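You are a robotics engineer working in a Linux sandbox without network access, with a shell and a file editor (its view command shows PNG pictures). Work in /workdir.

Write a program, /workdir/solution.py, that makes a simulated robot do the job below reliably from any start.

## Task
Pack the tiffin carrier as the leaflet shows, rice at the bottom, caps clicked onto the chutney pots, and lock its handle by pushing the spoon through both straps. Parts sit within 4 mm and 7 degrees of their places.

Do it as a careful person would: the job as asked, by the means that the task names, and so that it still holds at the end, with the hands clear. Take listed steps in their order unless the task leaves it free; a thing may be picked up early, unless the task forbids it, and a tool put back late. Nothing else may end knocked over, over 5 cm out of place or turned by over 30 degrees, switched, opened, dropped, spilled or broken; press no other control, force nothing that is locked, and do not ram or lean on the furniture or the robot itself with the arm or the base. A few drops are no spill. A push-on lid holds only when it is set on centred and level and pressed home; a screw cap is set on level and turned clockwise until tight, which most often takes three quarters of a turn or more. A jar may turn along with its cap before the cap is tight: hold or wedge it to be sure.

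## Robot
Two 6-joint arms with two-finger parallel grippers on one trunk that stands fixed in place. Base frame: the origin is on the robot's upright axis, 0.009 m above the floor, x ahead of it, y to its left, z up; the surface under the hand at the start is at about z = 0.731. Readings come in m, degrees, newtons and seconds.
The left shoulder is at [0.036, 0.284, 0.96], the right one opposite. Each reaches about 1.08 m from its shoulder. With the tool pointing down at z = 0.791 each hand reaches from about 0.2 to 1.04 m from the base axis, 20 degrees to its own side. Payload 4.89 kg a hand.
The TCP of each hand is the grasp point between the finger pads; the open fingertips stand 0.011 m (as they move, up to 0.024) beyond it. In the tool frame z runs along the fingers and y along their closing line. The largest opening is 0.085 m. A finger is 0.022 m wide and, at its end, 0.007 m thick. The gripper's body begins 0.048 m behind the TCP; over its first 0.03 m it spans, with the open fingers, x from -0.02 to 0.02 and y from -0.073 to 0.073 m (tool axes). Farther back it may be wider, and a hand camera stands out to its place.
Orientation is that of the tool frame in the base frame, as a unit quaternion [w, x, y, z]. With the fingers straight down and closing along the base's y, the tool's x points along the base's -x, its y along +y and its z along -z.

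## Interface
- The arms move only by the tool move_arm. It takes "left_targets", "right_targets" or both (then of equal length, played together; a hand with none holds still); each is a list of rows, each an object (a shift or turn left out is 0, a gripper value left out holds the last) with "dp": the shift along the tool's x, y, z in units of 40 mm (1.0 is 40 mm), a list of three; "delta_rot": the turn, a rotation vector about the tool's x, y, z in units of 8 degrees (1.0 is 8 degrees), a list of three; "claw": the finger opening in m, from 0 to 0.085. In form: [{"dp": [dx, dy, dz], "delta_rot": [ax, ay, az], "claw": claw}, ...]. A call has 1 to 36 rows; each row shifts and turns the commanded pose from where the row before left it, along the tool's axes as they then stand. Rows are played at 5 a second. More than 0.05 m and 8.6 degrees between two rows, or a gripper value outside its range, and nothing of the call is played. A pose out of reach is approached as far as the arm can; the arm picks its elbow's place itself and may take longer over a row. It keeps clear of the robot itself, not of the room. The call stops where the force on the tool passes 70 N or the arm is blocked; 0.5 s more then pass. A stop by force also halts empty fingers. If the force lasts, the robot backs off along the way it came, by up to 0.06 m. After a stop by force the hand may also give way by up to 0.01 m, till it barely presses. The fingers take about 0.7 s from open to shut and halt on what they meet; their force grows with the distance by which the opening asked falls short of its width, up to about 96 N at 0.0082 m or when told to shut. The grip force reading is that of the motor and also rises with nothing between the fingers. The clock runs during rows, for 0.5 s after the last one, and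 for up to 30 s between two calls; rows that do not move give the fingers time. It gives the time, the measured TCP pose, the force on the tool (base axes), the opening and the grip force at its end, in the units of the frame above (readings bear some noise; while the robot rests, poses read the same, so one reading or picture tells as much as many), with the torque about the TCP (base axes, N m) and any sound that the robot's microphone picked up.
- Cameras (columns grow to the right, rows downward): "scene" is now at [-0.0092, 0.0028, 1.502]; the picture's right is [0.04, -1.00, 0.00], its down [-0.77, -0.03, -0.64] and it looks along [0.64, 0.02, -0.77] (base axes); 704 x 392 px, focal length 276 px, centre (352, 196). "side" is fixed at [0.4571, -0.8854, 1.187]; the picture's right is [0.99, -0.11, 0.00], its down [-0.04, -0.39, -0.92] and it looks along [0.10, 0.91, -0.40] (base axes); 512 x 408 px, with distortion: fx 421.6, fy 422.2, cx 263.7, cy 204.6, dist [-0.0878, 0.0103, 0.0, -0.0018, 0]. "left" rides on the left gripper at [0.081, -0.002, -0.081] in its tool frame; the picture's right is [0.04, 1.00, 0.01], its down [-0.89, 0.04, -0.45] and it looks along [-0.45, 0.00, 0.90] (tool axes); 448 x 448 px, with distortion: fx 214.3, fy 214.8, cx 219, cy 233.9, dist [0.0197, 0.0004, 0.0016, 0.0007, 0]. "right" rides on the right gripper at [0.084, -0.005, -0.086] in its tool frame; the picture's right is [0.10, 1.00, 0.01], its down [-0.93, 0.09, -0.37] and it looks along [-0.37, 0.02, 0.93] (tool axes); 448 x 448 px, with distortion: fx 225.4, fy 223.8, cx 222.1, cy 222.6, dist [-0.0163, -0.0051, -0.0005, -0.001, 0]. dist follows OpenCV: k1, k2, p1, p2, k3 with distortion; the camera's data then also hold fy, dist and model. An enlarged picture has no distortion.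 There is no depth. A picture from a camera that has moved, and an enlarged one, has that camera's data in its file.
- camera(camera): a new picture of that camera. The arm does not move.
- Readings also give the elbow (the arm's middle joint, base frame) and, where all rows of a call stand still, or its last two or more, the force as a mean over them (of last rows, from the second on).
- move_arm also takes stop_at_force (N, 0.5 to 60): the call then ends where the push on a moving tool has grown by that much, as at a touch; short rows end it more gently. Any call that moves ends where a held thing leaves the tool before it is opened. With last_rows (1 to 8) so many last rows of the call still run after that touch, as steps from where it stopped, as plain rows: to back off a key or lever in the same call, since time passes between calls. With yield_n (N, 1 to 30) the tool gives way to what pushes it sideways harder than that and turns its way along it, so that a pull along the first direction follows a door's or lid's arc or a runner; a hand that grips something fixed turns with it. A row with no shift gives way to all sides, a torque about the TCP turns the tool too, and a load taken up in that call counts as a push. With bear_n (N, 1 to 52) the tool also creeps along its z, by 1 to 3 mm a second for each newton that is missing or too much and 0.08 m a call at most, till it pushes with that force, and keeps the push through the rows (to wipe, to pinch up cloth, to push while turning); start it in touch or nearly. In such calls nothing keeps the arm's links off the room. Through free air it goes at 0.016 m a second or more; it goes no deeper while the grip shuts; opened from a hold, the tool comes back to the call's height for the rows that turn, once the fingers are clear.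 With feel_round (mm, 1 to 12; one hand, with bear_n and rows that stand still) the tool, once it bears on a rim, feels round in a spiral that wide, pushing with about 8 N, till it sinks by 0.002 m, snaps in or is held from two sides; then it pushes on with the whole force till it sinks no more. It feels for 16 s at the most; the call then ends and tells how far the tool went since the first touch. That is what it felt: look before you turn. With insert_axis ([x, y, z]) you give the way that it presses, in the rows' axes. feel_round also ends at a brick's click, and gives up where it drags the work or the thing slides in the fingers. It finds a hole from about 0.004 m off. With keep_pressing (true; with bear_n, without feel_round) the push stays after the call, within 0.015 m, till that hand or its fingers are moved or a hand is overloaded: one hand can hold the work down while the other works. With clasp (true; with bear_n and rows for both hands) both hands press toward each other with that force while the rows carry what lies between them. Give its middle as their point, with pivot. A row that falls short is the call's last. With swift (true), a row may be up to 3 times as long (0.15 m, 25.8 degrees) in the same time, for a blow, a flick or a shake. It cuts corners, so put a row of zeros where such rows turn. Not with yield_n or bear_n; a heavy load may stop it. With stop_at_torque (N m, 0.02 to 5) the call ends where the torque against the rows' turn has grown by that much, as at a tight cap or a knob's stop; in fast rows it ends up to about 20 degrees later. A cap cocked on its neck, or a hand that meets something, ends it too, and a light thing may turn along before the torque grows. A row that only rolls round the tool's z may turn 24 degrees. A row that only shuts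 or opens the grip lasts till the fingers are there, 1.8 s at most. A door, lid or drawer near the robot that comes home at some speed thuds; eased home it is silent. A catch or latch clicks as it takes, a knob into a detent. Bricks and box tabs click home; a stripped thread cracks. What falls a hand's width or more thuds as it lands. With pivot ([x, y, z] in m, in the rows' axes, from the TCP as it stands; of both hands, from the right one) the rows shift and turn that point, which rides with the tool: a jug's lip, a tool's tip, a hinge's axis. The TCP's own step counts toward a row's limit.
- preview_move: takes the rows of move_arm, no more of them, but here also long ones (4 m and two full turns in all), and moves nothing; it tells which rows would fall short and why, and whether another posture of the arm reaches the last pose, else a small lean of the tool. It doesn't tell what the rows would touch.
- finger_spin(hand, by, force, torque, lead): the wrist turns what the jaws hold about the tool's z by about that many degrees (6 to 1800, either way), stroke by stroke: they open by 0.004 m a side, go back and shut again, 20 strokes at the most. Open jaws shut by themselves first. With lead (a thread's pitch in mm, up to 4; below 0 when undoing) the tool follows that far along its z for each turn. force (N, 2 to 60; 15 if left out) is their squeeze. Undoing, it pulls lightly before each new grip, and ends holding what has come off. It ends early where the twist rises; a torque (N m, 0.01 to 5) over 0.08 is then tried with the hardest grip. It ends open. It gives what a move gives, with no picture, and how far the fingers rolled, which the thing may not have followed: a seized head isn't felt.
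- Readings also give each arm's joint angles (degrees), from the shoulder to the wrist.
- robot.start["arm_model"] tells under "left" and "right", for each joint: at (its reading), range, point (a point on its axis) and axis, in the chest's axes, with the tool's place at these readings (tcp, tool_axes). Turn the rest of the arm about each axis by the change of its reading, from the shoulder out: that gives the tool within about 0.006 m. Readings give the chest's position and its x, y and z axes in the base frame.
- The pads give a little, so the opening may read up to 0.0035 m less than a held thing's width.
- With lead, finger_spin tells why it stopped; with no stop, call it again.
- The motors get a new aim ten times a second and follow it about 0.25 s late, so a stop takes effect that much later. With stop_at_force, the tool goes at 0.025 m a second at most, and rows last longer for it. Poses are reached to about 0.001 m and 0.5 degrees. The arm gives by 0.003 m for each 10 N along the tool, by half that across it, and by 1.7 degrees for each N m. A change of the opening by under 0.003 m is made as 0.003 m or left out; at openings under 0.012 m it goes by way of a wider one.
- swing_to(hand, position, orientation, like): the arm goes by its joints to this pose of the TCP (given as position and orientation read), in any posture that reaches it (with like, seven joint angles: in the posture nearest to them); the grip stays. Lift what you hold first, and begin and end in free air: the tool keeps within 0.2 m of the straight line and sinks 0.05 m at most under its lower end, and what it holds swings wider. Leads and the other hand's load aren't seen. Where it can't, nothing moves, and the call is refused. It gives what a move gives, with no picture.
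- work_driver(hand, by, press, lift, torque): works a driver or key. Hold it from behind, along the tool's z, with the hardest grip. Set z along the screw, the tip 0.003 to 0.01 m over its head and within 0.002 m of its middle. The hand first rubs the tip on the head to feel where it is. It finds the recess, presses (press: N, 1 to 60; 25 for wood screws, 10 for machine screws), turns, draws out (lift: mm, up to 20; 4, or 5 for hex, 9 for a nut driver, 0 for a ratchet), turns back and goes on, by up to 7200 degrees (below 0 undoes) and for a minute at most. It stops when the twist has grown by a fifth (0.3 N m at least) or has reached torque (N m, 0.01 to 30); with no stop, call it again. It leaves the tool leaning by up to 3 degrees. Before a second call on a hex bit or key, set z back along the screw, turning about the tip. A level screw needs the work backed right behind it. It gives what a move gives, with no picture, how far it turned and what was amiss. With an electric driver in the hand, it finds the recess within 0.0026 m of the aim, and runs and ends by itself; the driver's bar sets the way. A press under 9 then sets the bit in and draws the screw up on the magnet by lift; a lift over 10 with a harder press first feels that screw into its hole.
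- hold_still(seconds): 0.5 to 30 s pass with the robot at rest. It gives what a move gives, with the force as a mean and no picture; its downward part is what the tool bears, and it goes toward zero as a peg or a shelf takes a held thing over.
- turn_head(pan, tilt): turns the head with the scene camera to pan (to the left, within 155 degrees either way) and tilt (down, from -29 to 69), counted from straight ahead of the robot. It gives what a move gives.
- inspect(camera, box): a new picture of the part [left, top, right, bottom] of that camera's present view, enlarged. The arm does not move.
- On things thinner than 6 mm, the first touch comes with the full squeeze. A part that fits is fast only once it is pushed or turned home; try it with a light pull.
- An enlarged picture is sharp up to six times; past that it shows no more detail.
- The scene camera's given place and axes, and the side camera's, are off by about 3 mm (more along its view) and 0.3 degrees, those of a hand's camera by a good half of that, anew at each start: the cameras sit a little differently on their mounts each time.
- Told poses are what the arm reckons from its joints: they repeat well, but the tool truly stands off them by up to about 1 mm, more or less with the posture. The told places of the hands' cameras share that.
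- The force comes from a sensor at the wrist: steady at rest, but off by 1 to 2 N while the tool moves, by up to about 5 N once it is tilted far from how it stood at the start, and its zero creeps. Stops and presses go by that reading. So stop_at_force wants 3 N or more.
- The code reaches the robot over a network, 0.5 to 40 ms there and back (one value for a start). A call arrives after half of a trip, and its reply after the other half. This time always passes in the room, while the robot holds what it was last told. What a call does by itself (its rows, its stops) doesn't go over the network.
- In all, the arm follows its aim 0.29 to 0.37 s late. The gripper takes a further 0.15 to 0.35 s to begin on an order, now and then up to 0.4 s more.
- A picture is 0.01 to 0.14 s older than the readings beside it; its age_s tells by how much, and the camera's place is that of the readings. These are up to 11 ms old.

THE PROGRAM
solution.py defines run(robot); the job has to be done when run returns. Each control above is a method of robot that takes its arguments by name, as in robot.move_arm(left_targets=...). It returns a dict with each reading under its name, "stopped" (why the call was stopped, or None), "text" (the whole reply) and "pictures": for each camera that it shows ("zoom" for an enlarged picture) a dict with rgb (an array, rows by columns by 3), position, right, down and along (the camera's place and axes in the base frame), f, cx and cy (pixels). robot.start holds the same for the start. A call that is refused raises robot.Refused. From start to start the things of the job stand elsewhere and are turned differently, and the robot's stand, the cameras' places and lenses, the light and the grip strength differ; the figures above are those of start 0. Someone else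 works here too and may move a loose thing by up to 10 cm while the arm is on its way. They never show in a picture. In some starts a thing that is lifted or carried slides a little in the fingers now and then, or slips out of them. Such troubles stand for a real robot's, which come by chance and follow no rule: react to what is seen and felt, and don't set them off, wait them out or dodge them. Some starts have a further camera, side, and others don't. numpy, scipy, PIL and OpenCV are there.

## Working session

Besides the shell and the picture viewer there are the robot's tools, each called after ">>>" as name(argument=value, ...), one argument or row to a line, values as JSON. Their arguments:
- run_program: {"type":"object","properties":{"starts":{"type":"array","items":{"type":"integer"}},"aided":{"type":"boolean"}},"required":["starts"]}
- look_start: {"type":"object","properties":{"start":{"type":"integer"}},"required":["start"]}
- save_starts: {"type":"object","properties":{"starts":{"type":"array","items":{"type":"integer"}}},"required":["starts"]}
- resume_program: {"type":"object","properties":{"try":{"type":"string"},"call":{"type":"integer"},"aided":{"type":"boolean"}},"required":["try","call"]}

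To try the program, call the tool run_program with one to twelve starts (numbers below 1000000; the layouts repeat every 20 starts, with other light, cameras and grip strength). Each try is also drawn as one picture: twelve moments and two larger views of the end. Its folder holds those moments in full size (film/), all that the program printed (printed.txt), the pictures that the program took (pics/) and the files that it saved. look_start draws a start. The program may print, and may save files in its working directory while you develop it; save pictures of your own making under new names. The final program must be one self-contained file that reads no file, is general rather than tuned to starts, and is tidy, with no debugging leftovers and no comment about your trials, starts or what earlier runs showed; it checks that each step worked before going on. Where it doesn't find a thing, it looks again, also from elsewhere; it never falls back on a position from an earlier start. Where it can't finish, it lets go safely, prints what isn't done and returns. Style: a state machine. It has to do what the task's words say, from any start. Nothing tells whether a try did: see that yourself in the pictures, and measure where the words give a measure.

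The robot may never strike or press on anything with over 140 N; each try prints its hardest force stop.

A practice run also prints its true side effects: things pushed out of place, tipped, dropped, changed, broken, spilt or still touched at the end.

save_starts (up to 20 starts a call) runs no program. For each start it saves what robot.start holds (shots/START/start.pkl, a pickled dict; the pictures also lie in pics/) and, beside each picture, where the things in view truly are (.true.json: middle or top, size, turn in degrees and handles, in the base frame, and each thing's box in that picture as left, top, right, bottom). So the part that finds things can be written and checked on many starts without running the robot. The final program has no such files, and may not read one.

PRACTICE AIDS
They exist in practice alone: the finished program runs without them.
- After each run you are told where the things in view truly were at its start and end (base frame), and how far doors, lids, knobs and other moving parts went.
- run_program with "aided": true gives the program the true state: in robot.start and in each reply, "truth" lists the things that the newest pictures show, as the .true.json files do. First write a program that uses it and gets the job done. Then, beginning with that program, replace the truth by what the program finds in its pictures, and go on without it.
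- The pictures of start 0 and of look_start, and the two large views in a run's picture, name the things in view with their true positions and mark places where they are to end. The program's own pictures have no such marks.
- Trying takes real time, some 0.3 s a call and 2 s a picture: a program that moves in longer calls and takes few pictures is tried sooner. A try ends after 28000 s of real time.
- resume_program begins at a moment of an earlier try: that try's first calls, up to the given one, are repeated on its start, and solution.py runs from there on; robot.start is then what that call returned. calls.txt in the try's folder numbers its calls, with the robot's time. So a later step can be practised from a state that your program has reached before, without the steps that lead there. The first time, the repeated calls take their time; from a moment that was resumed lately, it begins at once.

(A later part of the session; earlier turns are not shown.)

>>> run_program(
  starts=[10,11,12,13,14,15,16,17,18,19],
)

```text
start 10: the program ran to its end; ended at 1722 s after 970 calls; force stops 0; side effects: tf lid on the floor; tf lid is still touched; tf lid was dropped, not set down; picture: runs/056_start10/film.png
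truly, at the start (base frame, m): lemon rice tin middle [0.557, -0.229, 0.776], turned -36.0 degrees; quartered tiffin tin middle [0.747, 0.193, 0.776], turned -54.0 degrees; green lined tiffin tin middle [0.559, 0.211, 0.776], turned -14.0 degrees; small idli middle [0.49, 0.41, 0.752], turned -42.0 degrees; small idli middle [0.584, 0.352, 0.763], turned -118.0 degrees; small idli middle [0.7, -0.318, 0.763], turned -58.0 degrees; small idli middle [0.725, 0.414, 0.752], turned -102.0 degrees; chutney pot middle [0.532, -0.327, 0.766], turned 87.0 degrees; laddu middle [0.663, 0.137, 0.769], turned 59.0 degrees; chutney pot middle [0.698, 0.325, 0.766], turned 178.0 degrees; laddu middle [0.482, -0.032, 0.757], turned 68.0 degrees; tiffin lid middle [0.723, -0.193, 0.761], turned 28.0 degrees; tiffin carrier handle middle [0.61, -0.008, 0.781], turned -101.0 degrees; long locking spoon middle [0.544, -0.002, 0.766], turned -95.0 degrees; blue pot cap middle [0.637, -0.344, 0.758], turned -49.0 degrees; blue pot cap middle [0.797, -0.374, 0.758], turned -49.0 degrees
truly, at the end (base frame, m): lemon rice tin middle [0.731, 0.005, 0.78], turned -89.0 degrees; quartered tiffin tin middle [0.732, 0.005, 0.824], turned -89.0 degrees; green lined tiffin tin middle [0.731, 0.007, 0.869], turned -88.0 degrees; small idli middle [0.703, 0.032, 0.816], turned -12.0 degrees; small idli middle [0.757, -0.019, 0.816], turned -40.0 degrees; small idli middle [0.757, 0.034, 0.816], turned 170.0 degrees; small idli middle [0.704, -0.022, 0.816], turned -143.0 degrees; chutney pot middle [0.764, 0.009, 0.863], turned 59.0 degrees; laddu middle [0.728, 0.046, 0.865], turned 76.0 degrees; chutney pot middle [0.699, 0.005, 0.863], turned -90.0 degrees; laddu middle [0.732, -0.034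, 0.865], turned 160.0 degrees; tiffin lid middle [0.155, -0.085, 0.095], turned -170.0 degrees; tiffin carrier handle middle [0.631, -0.017, 0.765], turned -85.0 degrees; long locking spoon middle [0.544, -0.002, 0.766], turned -95.0 degrees; blue pot cap middle [0.764, 0.009, 0.876], turned -32.0 degrees; blue pot cap middle [0.699, 0.005, 0.876], turned 42.0 degrees
idli 4: it doesn't sit right
lid: it slipped
lid: it isn't where it was last seen
lid: it is nowhere to be seen
lid: it is nowhere to be seen
lid: it is nowhere to be seen
lid: it is nowhere to be seen
lid: it is nowhere to be seen
lid: it is nowhere to be seen
lid: it is nowhere to be seen
lid: it is nowhere to be seen
lid: it is nowhere to be seen
lid: it is nowhere to be seen
Not done: lid, handle, spoon

start 11: the program ran to its end; ended at 1694 s after 997 calls; force stops 0; side effects: none; picture: runs/056_start11/film.png
truly, at the start (base frame, m): lemon rice tin middle [0.619, -0.161, 0.779], turned 62.0 degrees; quartered tiffin tin middle [0.577, 0.194, 0.779], turned -65.0 degrees; green lined tiffin tin middle [0.739, 0.205, 0.779], turned -87.0 degrees; small idli middle [0.592, -0.334, 0.766], turned -52.0 degrees; small idli middle [0.796, 0.447, 0.755], turned -78.0 degrees; small idli middle [0.694, 0.431, 0.755], turned -113.0 degrees; small idli middle [0.618, 0.371, 0.766], turned 149.0 degrees; chutney pot middle [0.51, 0.345, 0.769], turned 40.0 degrees; laddu middle [0.677, 0.106, 0.771], turned -110.0 degrees; chutney pot middle [0.727, -0.297, 0.769], turned -11.0 degrees; laddu middle [0.475, 0.047, 0.758], turned 110.0 degrees; tiffin lid middle [0.778, -0.187, 0.764], turned -101.0 degrees; tiffin carrier handle middle [0.617, 0.037, 0.783], turned -60.0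 degrees; long locking spoon middle [0.566, 0.013, 0.768], turned -72.0 degrees; blue pot cap middle [0.659, -0.329, 0.761], turned -85.0 degrees; blue pot cap middle [0.929, -0.228, 0.749], turned -84.0 degrees
truly, at the end (base frame, m): lemon rice tin middle [0.75, 0.03, 0.783], turned 96.0 degrees; quartered tiffin tin middle [0.751, 0.029, 0.826], turned -85.0 degrees; green lined tiffin tin middle [0.75, 0.03, 0.87], turned -85.0 degrees; small idli middle [0.722, 0.055, 0.818], turned 77.0 degrees; small idli middle [0.726, 0.0, 0.818], turned -117.0 degrees; small idli middle [0.774, 0.059, 0.818], turned -152.0 degrees; small idli middle [0.778, 0.007, 0.818], turned -154.0 degrees; chutney pot middle [0.718, 0.026, 0.864], turned 90.0 degrees; laddu middle [0.747, 0.068, 0.867], turned 30.0 degrees; chutney pot middle [0.782, 0.033, 0.864], turned -51.0 degrees; laddu middle [0.475, 0.047, 0.758], turned 110.0 degrees; tiffin lid middle [0.778, -0.187, 0.764], turned -101.0 degrees; tiffin carrier handle middle [0.617, 0.037, 0.783], turned -60.0 degrees; long locking spoon middle [0.566, 0.013, 0.768], turned -72.0 degrees; blue pot cap middle [0.718, 0.026, 0.877], turned -35.0 degrees; blue pot cap middle [0.782, 0.033, 0.877], turned -94.0 degrees
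laddu 2: it is nowhere to be seen
laddu 2: it is nowhere to be seen
laddu 2: it is nowhere to be seen
laddu 2: it is nowhere to be seen
laddu 2: it is nowhere to be seen
laddu 2: it is nowhere to be seen
laddu 2: it is nowhere to be seen
laddu 2: it is nowhere to be seen
laddu 2: it is nowhere to be seen
laddu 2: it is nowhere to be seen
laddu 2: it is nowhere to be seen
laddu 2: it is nowhere to be seen
Not done: laddu 2, lid, handle, spoon

start 12: the program ran to its end; ended at 1394 s after 760 calls; force stops 0; side effects: none; picture: runs/056_start12/film.png
truly, at the start (base frame, m): lemon rice tin middle [0.503, -0.169, 0.78], turned -46.0 degrees; quartered tiffin tin middle [0.661, 0.253, 0.78], turned -80.0 degrees; green lined tiffin tin middle [0.467, 0.246, 0.78], turned -10.0 degrees; small idli middle [0.601, 0.444, 0.758], turned -95.0 degrees; small idli middle [0.57, 0.378, 0.767], turned 21.0 degrees; small idli middle [0.382, 0.394, 0.762], turned 55.0 degrees; small idli middle [0.671, 0.415, 0.767], turned -115.0 degrees; chutney pot middle [0.456, -0.313, 0.77], turned -92.0 degrees; laddu middle [0.562, 0.161, 0.772], turned 59.0 degrees; chutney pot middle [0.665, -0.322, 0.77], turned -110.0 degrees; laddu middle [0.561, -0.087, 0.772], turned -175.0 degrees; tiffin lid middle [0.664, -0.184, 0.765], turned 86.0 degrees; tiffin carrier handle middle [0.528, 0.025, 0.784], turned 105.0 degrees; long locking spoon middle [0.448, 0.027, 0.769], turned -94.0 degrees; blue pot cap middle [0.539, -0.294, 0.762], turned -7.0 degrees; blue pot cap middle [0.823, -0.208, 0.75], turned 148.0 degrees
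truly, at the end (base frame, m): lemon rice tin middle [0.644, 0.038, 0.784], turned -87.0 degrees; quartered tiffin tin middle [0.644, 0.038, 0.829], turned -87.0 degrees; green lined tiffin tin middle [0.644, 0.038, 0.873], turned -87.0 degrees; small idli middle [0.615, 0.063, 0.82], turned -49.0 degrees; small idli middle [0.671, 0.014, 0.82], turned 108.0 degrees; small idli middle [0.62, 0.01, 0.82], turned 120.0 degrees; small idli middle [0.672, 0.067, 0.82], turned 144.0 degrees; chutney pot middle [0.678, 0.039, 0.867], turned -134.0 degrees; laddu middle [0.641, 0.077, 0.87], turned 61.0 degrees; chutney pot middle [0.612, 0.037, 0.867], turned -48.0 degrees; laddu middle [0.646, -0.002, 0.87], turned -25.0 degrees; tiffin lid middle [0.644, 0.038, 0.903], turned 134.0 degrees; tiffin carrier handle middle [0.645, 0.037, 0.941], turned -87.0 degrees; long locking spoon middle [0.644, 0.02, 0.918], turned -88.0 degrees; blue pot cap middle [0.612, 0.037, 0.881], turned -5.0 degrees; blue pot cap middle [0.678, 0.039, 0.881], turned 120.0 degrees
idli 3: the fingers didn't get hold of it
idli 4: the fingers didn't get hold of it
The tiffin carrier is packed and locked.

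start 13: the program ran to its end; ended at 1227 s after 666 calls; force stops 0; side effects: none; picture: runs/056_start13/film.png
truly, at the start (base frame, m): lemon rice tin middle [0.476, -0.242, 0.772], turned 23.0 degrees; quartered tiffin tin middle [0.689, 0.145, 0.772], turned -45.0 degrees; green lined tiffin tin middle [0.526, 0.121, 0.772], turned 6.0 degrees; small idli middle [0.462, 0.323, 0.754], turned -170.0 degrees; small idli middle [0.427, -0.356, 0.759], turned -58.0 degrees; small idli middle [0.712, 0.276, 0.759], turned 158.0 degrees; small idli middle [0.622, -0.401, 0.759], turned -95.0 degrees; chutney pot middle [0.563, 0.279, 0.762], turned 102.0 degrees; laddu middle [0.588, 0.014, 0.764], turned 168.0 degrees; chutney pot middle [0.647, 0.264, 0.762], turned -19.0 degrees; laddu middle [0.394, -0.072, 0.753], turned -47.0 degrees; tiffin lid middle [0.626, -0.281, 0.757], turned 0.0 degrees; tiffin carrier handle middle [0.522, -0.067, 0.776], turned 84.0 degrees; long locking spoon middle [0.447, -0.061, 0.761], turned -98.0 degrees; blue pot cap middle [0.491, -0.412, 0.754], turned 99.0 degrees; blue pot cap middle [0.774, -0.375, 0.743], turned 122.0 degrees
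truly, at the end (base frame, m): lemon rice tin middle [0.631, -0.076, 0.775], turned 86.0 degrees; quartered tiffin tin middle [0.632, -0.076, 0.818], turned -94.0 degrees; green lined tiffin tin middle [0.633, -0.075, 0.86], turned -94.0 degrees; small idli middle [0.61, -0.049, 0.809], turned -78.0 degrees; small idli middle [0.604, -0.099, 0.809], turned -77.0 degrees; small idli middle [0.66, -0.051, 0.809], turned 173.0 degrees; small idli middle [0.657, -0.102, 0.809], turned -59.0 degrees; chutney pot middle [0.602, -0.073, 0.855], turned -52.0 degrees; laddu middle [0.636, -0.034, 0.857], turned 129.0 degrees; chutney pot middle [0.664, -0.077, 0.855], turned -99.0 degrees; laddu middle [0.63, -0.114, 0.857], turned 42.0 degrees; tiffin lid middle [0.633, -0.076, 0.888], turned 26.0 degrees; tiffin carrier handle middle [0.632, -0.076, 0.925], turned 86.0 degrees; long locking spoon middle [0.631, -0.094, 0.903], turned -94.0 degrees; blue pot cap middle [0.602, -0.073, 0.867], turned 75.0 degrees; blue pot cap middle [0.664, -0.077, 0.867], turned 178.0 degrees
idli 1: it has moved
The tiffin carrier is packed and locked.

start 14: the program ran to its end; ended at 571 s after 303 calls; force stops 0; side effects: none; picture: runs/056_start14/film.png
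truly, at the start (base frame, m): lemon rice tin middle [0.76, 0.164, 0.776], turned -164.0 degrees; quartered tiffin tin middle [0.532, -0.257, 0.776], turned 9.0 degrees; green lined tiffin tin middle [0.558, 0.177, 0.776], turned -41.0 degrees; small idli middle [0.515, 0.279, 0.762], turned -79.0 degrees; small idli middle [0.642, -0.407, 0.762], turned -31.0 degrees; small idli middle [0.459, -0.363, 0.762], turned 65.0 degrees; small idli middle [0.633, 0.377, 0.757], turned 123.0 degrees; chutney pot middle [0.82, 0.265, 0.765], turned -111.0 degrees; laddu middle [0.667, 0.048, 0.768], turned 74.0 degrees; chutney pot middle [0.652, 0.275, 0.765], turned 46.0 degrees; laddu middle [0.634, -0.155, 0.768], turned 29.0 degrees; tiffin lid middle [0.704, -0.265, 0.76], turned 54.0 degrees; tiffin carrier handle middle [0.582, -0.046, 0.78], turned 95.0 degrees; long locking spoon middle [0.522, -0.022, 0.765], turned -84.0 degrees; blue pot cap middle [0.56, -0.383, 0.757], turned 58.0 degrees; blue pot cap middle [0.833, -0.334, 0.745], turned -119.0 degrees
truly, at the end (base frame, m): lemon rice tin middle [0.714, -0.042, 0.78], turned -96.0 degrees; quartered tiffin tin middle [0.714, -0.041, 0.825], turned -96.0 degrees; green lined tiffin tin middle [0.558, 0.177, 0.776], turned -41.0 degrees; small idli middle [0.746, -0.016, 0.816], turned -145.0 degrees; small idli middle [0.738, -0.072, 0.816], turned -55.0 degrees; small idli middle [0.688, -0.011, 0.816], turned 48.0 degrees; small idli middle [0.633, 0.377, 0.757], turned 123.0 degrees; chutney pot middle [0.82, 0.265, 0.765], turned -111.0 degrees; laddu middle [0.667, 0.048, 0.768], turned 74.0 degrees; chutney pot middle [0.652, 0.275, 0.765], turned 46.0 degrees; laddu middle [0.634, -0.155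, 0.768], turned 29.0 degrees; tiffin lid middle [0.704, -0.265, 0.76], turned 54.0 degrees; tiffin carrier handle middle [0.582, -0.046, 0.78], turned 95.0 degrees; long locking spoon middle [0.522, -0.022, 0.765], turned -84.0 degrees; blue pot cap middle [0.56, -0.383, 0.757], turned 58.0 degrees; blue pot cap middle [0.833, -0.334, 0.745], turned -119.0 degrees
idli 4: no hand can get at it
idli 4: no hand can get at it
idli 4: no hand can get at it
idli 4: no hand can get at it
idli 4: no hand can get at it
idli 4: no hand can get at it
idli 4: no hand can get at it
idli 4: no hand can get at it
idli 4: no hand can get at it
idli 4: no hand can get at it
idli 4: no hand can get at it
idli 4: no hand can get at it
Not done: idli 4, green tin, pot 1, pot 2, cap 1, cap 2, laddu 1, laddu 2, lid, handle, spoon

start 15: the program ran to its end; ended at 1244 s after 661 calls; force stops 0; side effects: none; picture: runs/056_start15/film.png
truly, at the start (base frame, m): lemon rice tin middle [0.712, 0.121, 0.776], turned 134.0 degrees; quartered tiffin tin middle [0.535, 0.107, 0.776], turned -93.0 degrees; green lined tiffin tin middle [0.494, -0.28, 0.776], turned 88.0 degrees; small idli middle [0.661, 0.32, 0.751], turned 5.0 degrees; small idli middle [0.719, 0.232, 0.763], turned 10.0 degrees; small idli middle [0.754, 0.279, 0.763], turned 105.0 degrees; small idli middle [0.838, 0.256, 0.754], turned -141.0 degrees; chutney pot middle [0.446, -0.417, 0.765], turned -25.0 degrees; laddu middle [0.633, 0.04, 0.768], turned 147.0 degrees; chutney pot middle [0.597, -0.431, 0.765], turned 122.0 degrees; laddu middle [0.596, -0.21, 0.768], turned 15.0 degrees; tiffin lid middle [0.692, -0.305, 0.761], turned 71.0 degrees; tiffin carrier handle middle [0.536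, -0.087, 0.78], turned 84.0 degrees; long locking spoon middle [0.494, -0.079, 0.765], turned -96.0 degrees; blue pot cap middle [0.533, -0.447, 0.757], turned 152.0 degrees; blue pot cap middle [0.727, -0.418, 0.757], turned 161.0 degrees
truly, at the end (base frame, m): lemon rice tin middle [0.687, -0.095, 0.779], turned 83.0 degrees; quartered tiffin tin middle [0.687, -0.096, 0.824], turned -97.0 degrees; green lined tiffin tin middle [0.687, -0.098, 0.868], turned 83.0 degrees; small idli middle [0.663, -0.066, 0.815], turned 42.0 degrees; small idli middle [0.71, -0.126, 0.815], turned 72.0 degrees; small idli middle [0.718, -0.072, 0.815], turned 129.0 degrees; small idli middle [0.657, -0.12, 0.815], turned 72.0 degrees; chutney pot middle [0.72, -0.102, 0.863], turned -77.0 degrees; laddu middle [0.683, -0.138, 0.865], turned 155.0 degrees; chutney pot middle [0.655, -0.094, 0.863], turned -155.0 degrees; laddu middle [0.691, -0.056, 0.865], turned 70.0 degrees; tiffin lid middle [0.687, -0.097, 0.898], turned 109.0 degrees; tiffin carrier handle middle [0.686, -0.095, 0.936], turned 83.0 degrees; long locking spoon middle [0.684, -0.113, 0.913], turned -96.0 degrees; blue pot cap middle [0.655, -0.094, 0.876], turned 145.0 degrees; blue pot cap middle [0.72, -0.102, 0.876], turned -176.0 degrees
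cap 2: it has moved
The tiffin carrier is packed and locked.

start 16: the program ran to its end; ended at 1216 s after 663 calls; force stops 0; side effects: none; picture: runs/056_start16/film.png
truly, at the start (base frame, m): lemon rice tin middle [0.598, 0.154, 0.782], turned 96.0 degrees; quartered tiffin tin middle [0.454, 0.175, 0.782], turned -102.0 degrees; green lined tiffin tin middle [0.407, -0.196, 0.782], turned -152.0 degrees; small idli middle [0.366, 0.388, 0.759], turned 86.0 degrees; small idli middle [0.545, -0.321, 0.77], turned -139.0 degrees; small idli middle [0.499, 0.387, 0.759], turned 19.0 degrees; small idli middle [0.709, 0.34, 0.759], turned 35.0 degrees; chutney pot middle [0.365, -0.348, 0.772], turned 152.0 degrees; laddu middle [0.498, 0.083, 0.775], turned -101.0 degrees; chutney pot middle [0.565, 0.296, 0.772], turned -98.0 degrees; laddu middle [0.51, -0.104, 0.775], turned -49.0 degrees; tiffin lid middle [0.557, -0.219, 0.768], turned -2.0 degrees; tiffin carrier handle middle [0.441, -0.017, 0.786], turned 87.0 degrees; long locking spoon middle [0.386, -0.01, 0.772], turned -83.0 degrees; blue pot cap middle [0.44, -0.32, 0.765], turned 109.0 degrees; blue pot cap middle [0.696, -0.451, 0.753], turned 55.0 degrees
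truly, at the end (base frame, m): lemon rice tin middle [0.573, -0.019, 0.786], turned 89.0 degrees; quartered tiffin tin middle [0.572, -0.021, 0.829], turned -91.0 degrees; green lined tiffin tin middle [0.572, -0.021, 0.871], turned -91.0 degrees; small idli middle [0.598, -0.049, 0.82], turned 102.0 degrees; small idli middle [0.546, 0.006, 0.82], turned -65.0 degrees; small idli middle [0.597, 0.005, 0.82], turned -27.0 degrees; small idli middle [0.545, -0.046, 0.82], turned 65.0 degrees; chutney pot middle [0.603, -0.022, 0.866], turned 105.0 degrees; laddu middle [0.573, 0.019, 0.868], turned 49.0 degrees; chutney pot middle [0.539, -0.021, 0.866], turned 141.0 degrees; laddu middle [0.571, -0.059, 0.868], turned 174.0 degrees; tiffin lid middle [0.572, -0.02, 0.9], turned 11.0 degrees; tiffin carrier handle middle [0.573, -0.019, 0.936], turned 89.0 degrees; long locking spoon middle [0.571, -0.036, 0.914], turned -91.0 degrees; blue pot cap middle [0.539, -0.021, 0.878], turned -88.0 degrees; blue pot cap middle [0.603, -0.022, 0.878], turned 84.0 degrees
quartered tin: it has moved
The tiffin carrier is packed and locked.

start 17: the program ran to its end; ended at 1702 s after 1000 calls; force stops 0; side effects: none; picture: runs/056_start17/film.png
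truly, at the start (base frame, m): lemon rice tin middle [0.562, -0.203, 0.78], turned -103.0 degrees; quartered tiffin tin middle [0.551, 0.199, 0.78], turned 7.0 degrees; green lined tiffin tin middle [0.736, 0.215, 0.78], turned 95.0 degrees; small idli middle [0.493, 0.316, 0.767], turned -94.0 degrees; small idli middle [0.594, 0.379, 0.767], turned -137.0 degrees; small idli middle [0.679, 0.32, 0.767], turned -89.0 degrees; small idli middle [0.516, -0.333, 0.767], turned 24.0 degrees; chutney pot middle [0.779, 0.32, 0.77], turned -81.0 degrees; laddu middle [0.558, 0.338, 0.773], turned -107.0 degrees; chutney pot middle [0.699, -0.328, 0.77], turned 146.0 degrees; laddu middle [0.447, -0.054, 0.759], turned -84.0 degrees; tiffin lid middle [0.727, -0.227, 0.765], turned 155.0 degrees; tiffin carrier handle middle [0.596, 0.025, 0.785], turned -99.0 degrees; long locking spoon middle [0.531, -0.009, 0.77], turned -79.0 degrees; blue pot cap middle [0.614, -0.316, 0.762], turned 39.0 degrees; blue pot cap middle [0.874, -0.318, 0.75], turned -103.0 degrees
truly, at the end (base frame, m): lemon rice tin middle [0.725, -0.002, 0.784], turned -90.0 degrees; quartered tiffin tin middle [0.725, -0.001, 0.83], turned 91.0 degrees; green lined tiffin tin middle [0.725, -0.002, 0.875], turned 91.0 degrees; small idli middle [0.753, 0.025, 0.821], turned -91.0 degrees; small idli middle [0.698, -0.031, 0.821], turned 72.0 degrees; small idli middle [0.697, 0.025, 0.821], turned -42.0 degrees; small idli middle [0.752, -0.027, 0.821], turned 7.0 degrees; chutney pot middle [0.758, -0.001, 0.869], turned 145.0 degrees; laddu middle [0.725, 0.039, 0.872], turned -107.0 degrees; chutney pot middle [0.691, -0.002, 0.869], turned -153.0 degrees; laddu middle [0.447, -0.054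, 0.759], turned -84.0 degrees; tiffin lid middle [0.727, -0.227, 0.765], turned 155.0 degrees; tiffin carrier handle middle [0.596, 0.025, 0.785], turned -99.0 degrees; long locking spoon middle [0.531, -0.009, 0.77], turned -79.0 degrees; blue pot cap middle [0.691, -0.002, 0.883], turned 99.0 degrees; blue pot cap middle [0.758, -0.001, 0.883], turned -132.0 degrees
pot 1: it has moved
laddu 2: it is nowhere to be seen
laddu 2: it is nowhere to be seen
laddu 2: it is nowhere to be seen
laddu 2: it is nowhere to be seen
laddu 2: it is nowhere to be seen
laddu 2: it is nowhere to be seen
laddu 2: it is nowhere to be seen
laddu 2: it is nowhere to be seen
laddu 2: it is nowhere to be seen
laddu 2: it is nowhere to be seen
laddu 2: it is nowhere to be seen
laddu 2: it is nowhere to be seen
Not done: laddu 2, lid, handle, spoon

start 18: the program ran to its end; ended at 1301 s after 690 calls; force stops 0; side effects: none; picture: runs/056_start18/film.png
truly, at the start (base frame, m): lemon rice tin middle [0.596, 0.262, 0.768], turned -23.0 degrees; quartered tiffin tin middle [0.423, -0.158, 0.768], turned 80.0 degrees; green lined tiffin tin middle [0.418, 0.198, 0.768], turned -70.0 degrees; small idli middle [0.345, 0.428, 0.744], turned -22.0 degrees; small idli middle [0.441, 0.435, 0.744], turned -10.0 degrees; small idli middle [0.396, -0.306, 0.755], turned 29.0 degrees; small idli middle [0.642, 0.409, 0.75], turned -96.0 degrees; chutney pot middle [0.5, 0.385, 0.758], turned -115.0 degrees; laddu middle [0.333, 0.003, 0.749], turned 96.0 degrees; chutney pot middle [0.57, -0.254, 0.758], turned -21.0 degrees; laddu middle [0.567, 0.175, 0.76], turned -76.0 degrees; tiffin lid middle [0.599, -0.16, 0.754], turned -42.0 degrees; tiffin carrier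 handle middle [0.461, 0.015, 0.772], turned 104.0 degrees; long locking spoon middle [0.391, 0.032, 0.758], turned -72.0 degrees; blue pot cap middle [0.478, -0.296, 0.75], turned -172.0 degrees; blue pot cap middle [0.659, -0.295, 0.75], turned 56.0 degrees
truly, at the end (base frame, m): lemon rice tin middle [0.568, 0.051, 0.772], turned -85.0 degrees; quartered tiffin tin middle [0.567, 0.049, 0.814], turned 95.0 degrees; green lined tiffin tin middle [0.567, 0.05, 0.857], turned -85.0 degrees; small idli middle [0.591, 0.078, 0.806], turned -62.0 degrees; small idli middle [0.538, 0.073, 0.806], turned 40.0 degrees; small idli middle [0.593, 0.026, 0.806], turned -36.0 degrees; small idli middle [0.545, 0.02, 0.806], turned 162.0 degrees; chutney pot middle [0.535, 0.047, 0.851], turned 115.0 degrees; laddu middle [0.564, 0.087, 0.853], turned 9.0 degrees; chutney pot middle [0.598, 0.051, 0.851], turned 31.0 degrees; laddu middle [0.571, 0.012, 0.853], turned -71.0 degrees; tiffin lid middle [0.567, 0.049, 0.885], turned -34.0 degrees; tiffin carrier handle middle [0.568, 0.051, 0.921], turned 95.0 degrees; long locking spoon middle [0.569, 0.032, 0.899], turned -85.0 degrees; blue pot cap middle [0.535, 0.047, 0.864], turned 178.0 degrees; blue pot cap middle [0.598, 0.051, 0.864], turned 77.0 degrees
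quartered tin: it has moved
idli 4: it doesn't sit right
lid: it slipped
The tiffin carrier is packed and locked.

start 19: the program ran to its end; ended at 1271 s after 666 calls; force stops 0; side effects: none; picture: runs/056_start19/film.png
truly, at the start (base frame, m): lemon rice tin middle [0.506, -0.144, 0.783], turned 83.0 degrees; quartered tiffin tin middle [0.447, 0.266, 0.783], turned 52.0 degrees; green lined tiffin tin middle [0.615, 0.315, 0.783], turned 147.0 degrees; small idli middle [0.372, 0.368, 0.77], turned -151.0 degrees; small idli middle [0.45, -0.285, 0.77], turned 121.0 degrees; small idli middle [0.439, 0.483, 0.758], turned -146.0 degrees; small idli middle [0.667, 0.42, 0.77], turned -80.0 degrees; chutney pot middle [0.555, 0.405, 0.773], turned 78.0 degrees; laddu middle [0.538, 0.183, 0.776], turned -35.0 degrees; chutney pot middle [0.636, -0.263, 0.773], turned -4.0 degrees; laddu middle [0.565, -0.04, 0.776], turned 152.0 degrees; tiffin lid middle [0.669, -0.122, 0.768], turned 80.0 degrees; tiffin carrier handle middle [0.515, 0.054, 0.788], turned 102.0 degrees; long locking spoon middle [0.436, 0.057, 0.77], turned 119.0 degrees; blue pot cap middle [0.531, -0.286, 0.765], turned 161.0 degrees; blue pot cap middle [0.728, -0.215, 0.765], turned -21.0 degrees
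truly, at the end (base frame, m): lemon rice tin middle [0.628, 0.085, 0.787], turned 96.0 degrees; quartered tiffin tin middle [0.629, 0.085, 0.832], turned 96.0 degrees; green lined tiffin tin middle [0.629, 0.086, 0.877], turned 96.0 degrees; small idli middle [0.657, 0.062, 0.823], turned -85.0 degrees; small idli middle [0.653, 0.115, 0.823], turned 19.0 degrees; small idli middle [0.598, 0.11, 0.823], turned -101.0 degrees; small idli middle [0.604, 0.055, 0.823], turned -122.0 degrees; chutney pot middle [0.594, 0.082, 0.871], turned -37.0 degrees; laddu middle [0.632, 0.045, 0.874], turned -44.0 degrees; chutney pot middle [0.661, 0.09, 0.871], turned 63.0 degrees; laddu middle [0.624, 0.127, 0.874], turned 127.0 degrees; tiffin lid middle [0.628, 0.085, 0.907], turned 86.0 degrees; tiffin carrier handle middle [0.628, 0.084, 0.945], turned 96.0 degrees; long locking spoon middle [0.63, 0.066, 0.922], turned -84.0 degrees; blue pot cap middle [0.594, 0.082, 0.885], turned -148.0 degrees; blue pot cap middle [0.661, 0.09, 0.885], turned 45.0 degrees
The tiffin carrier is packed and locked.
```

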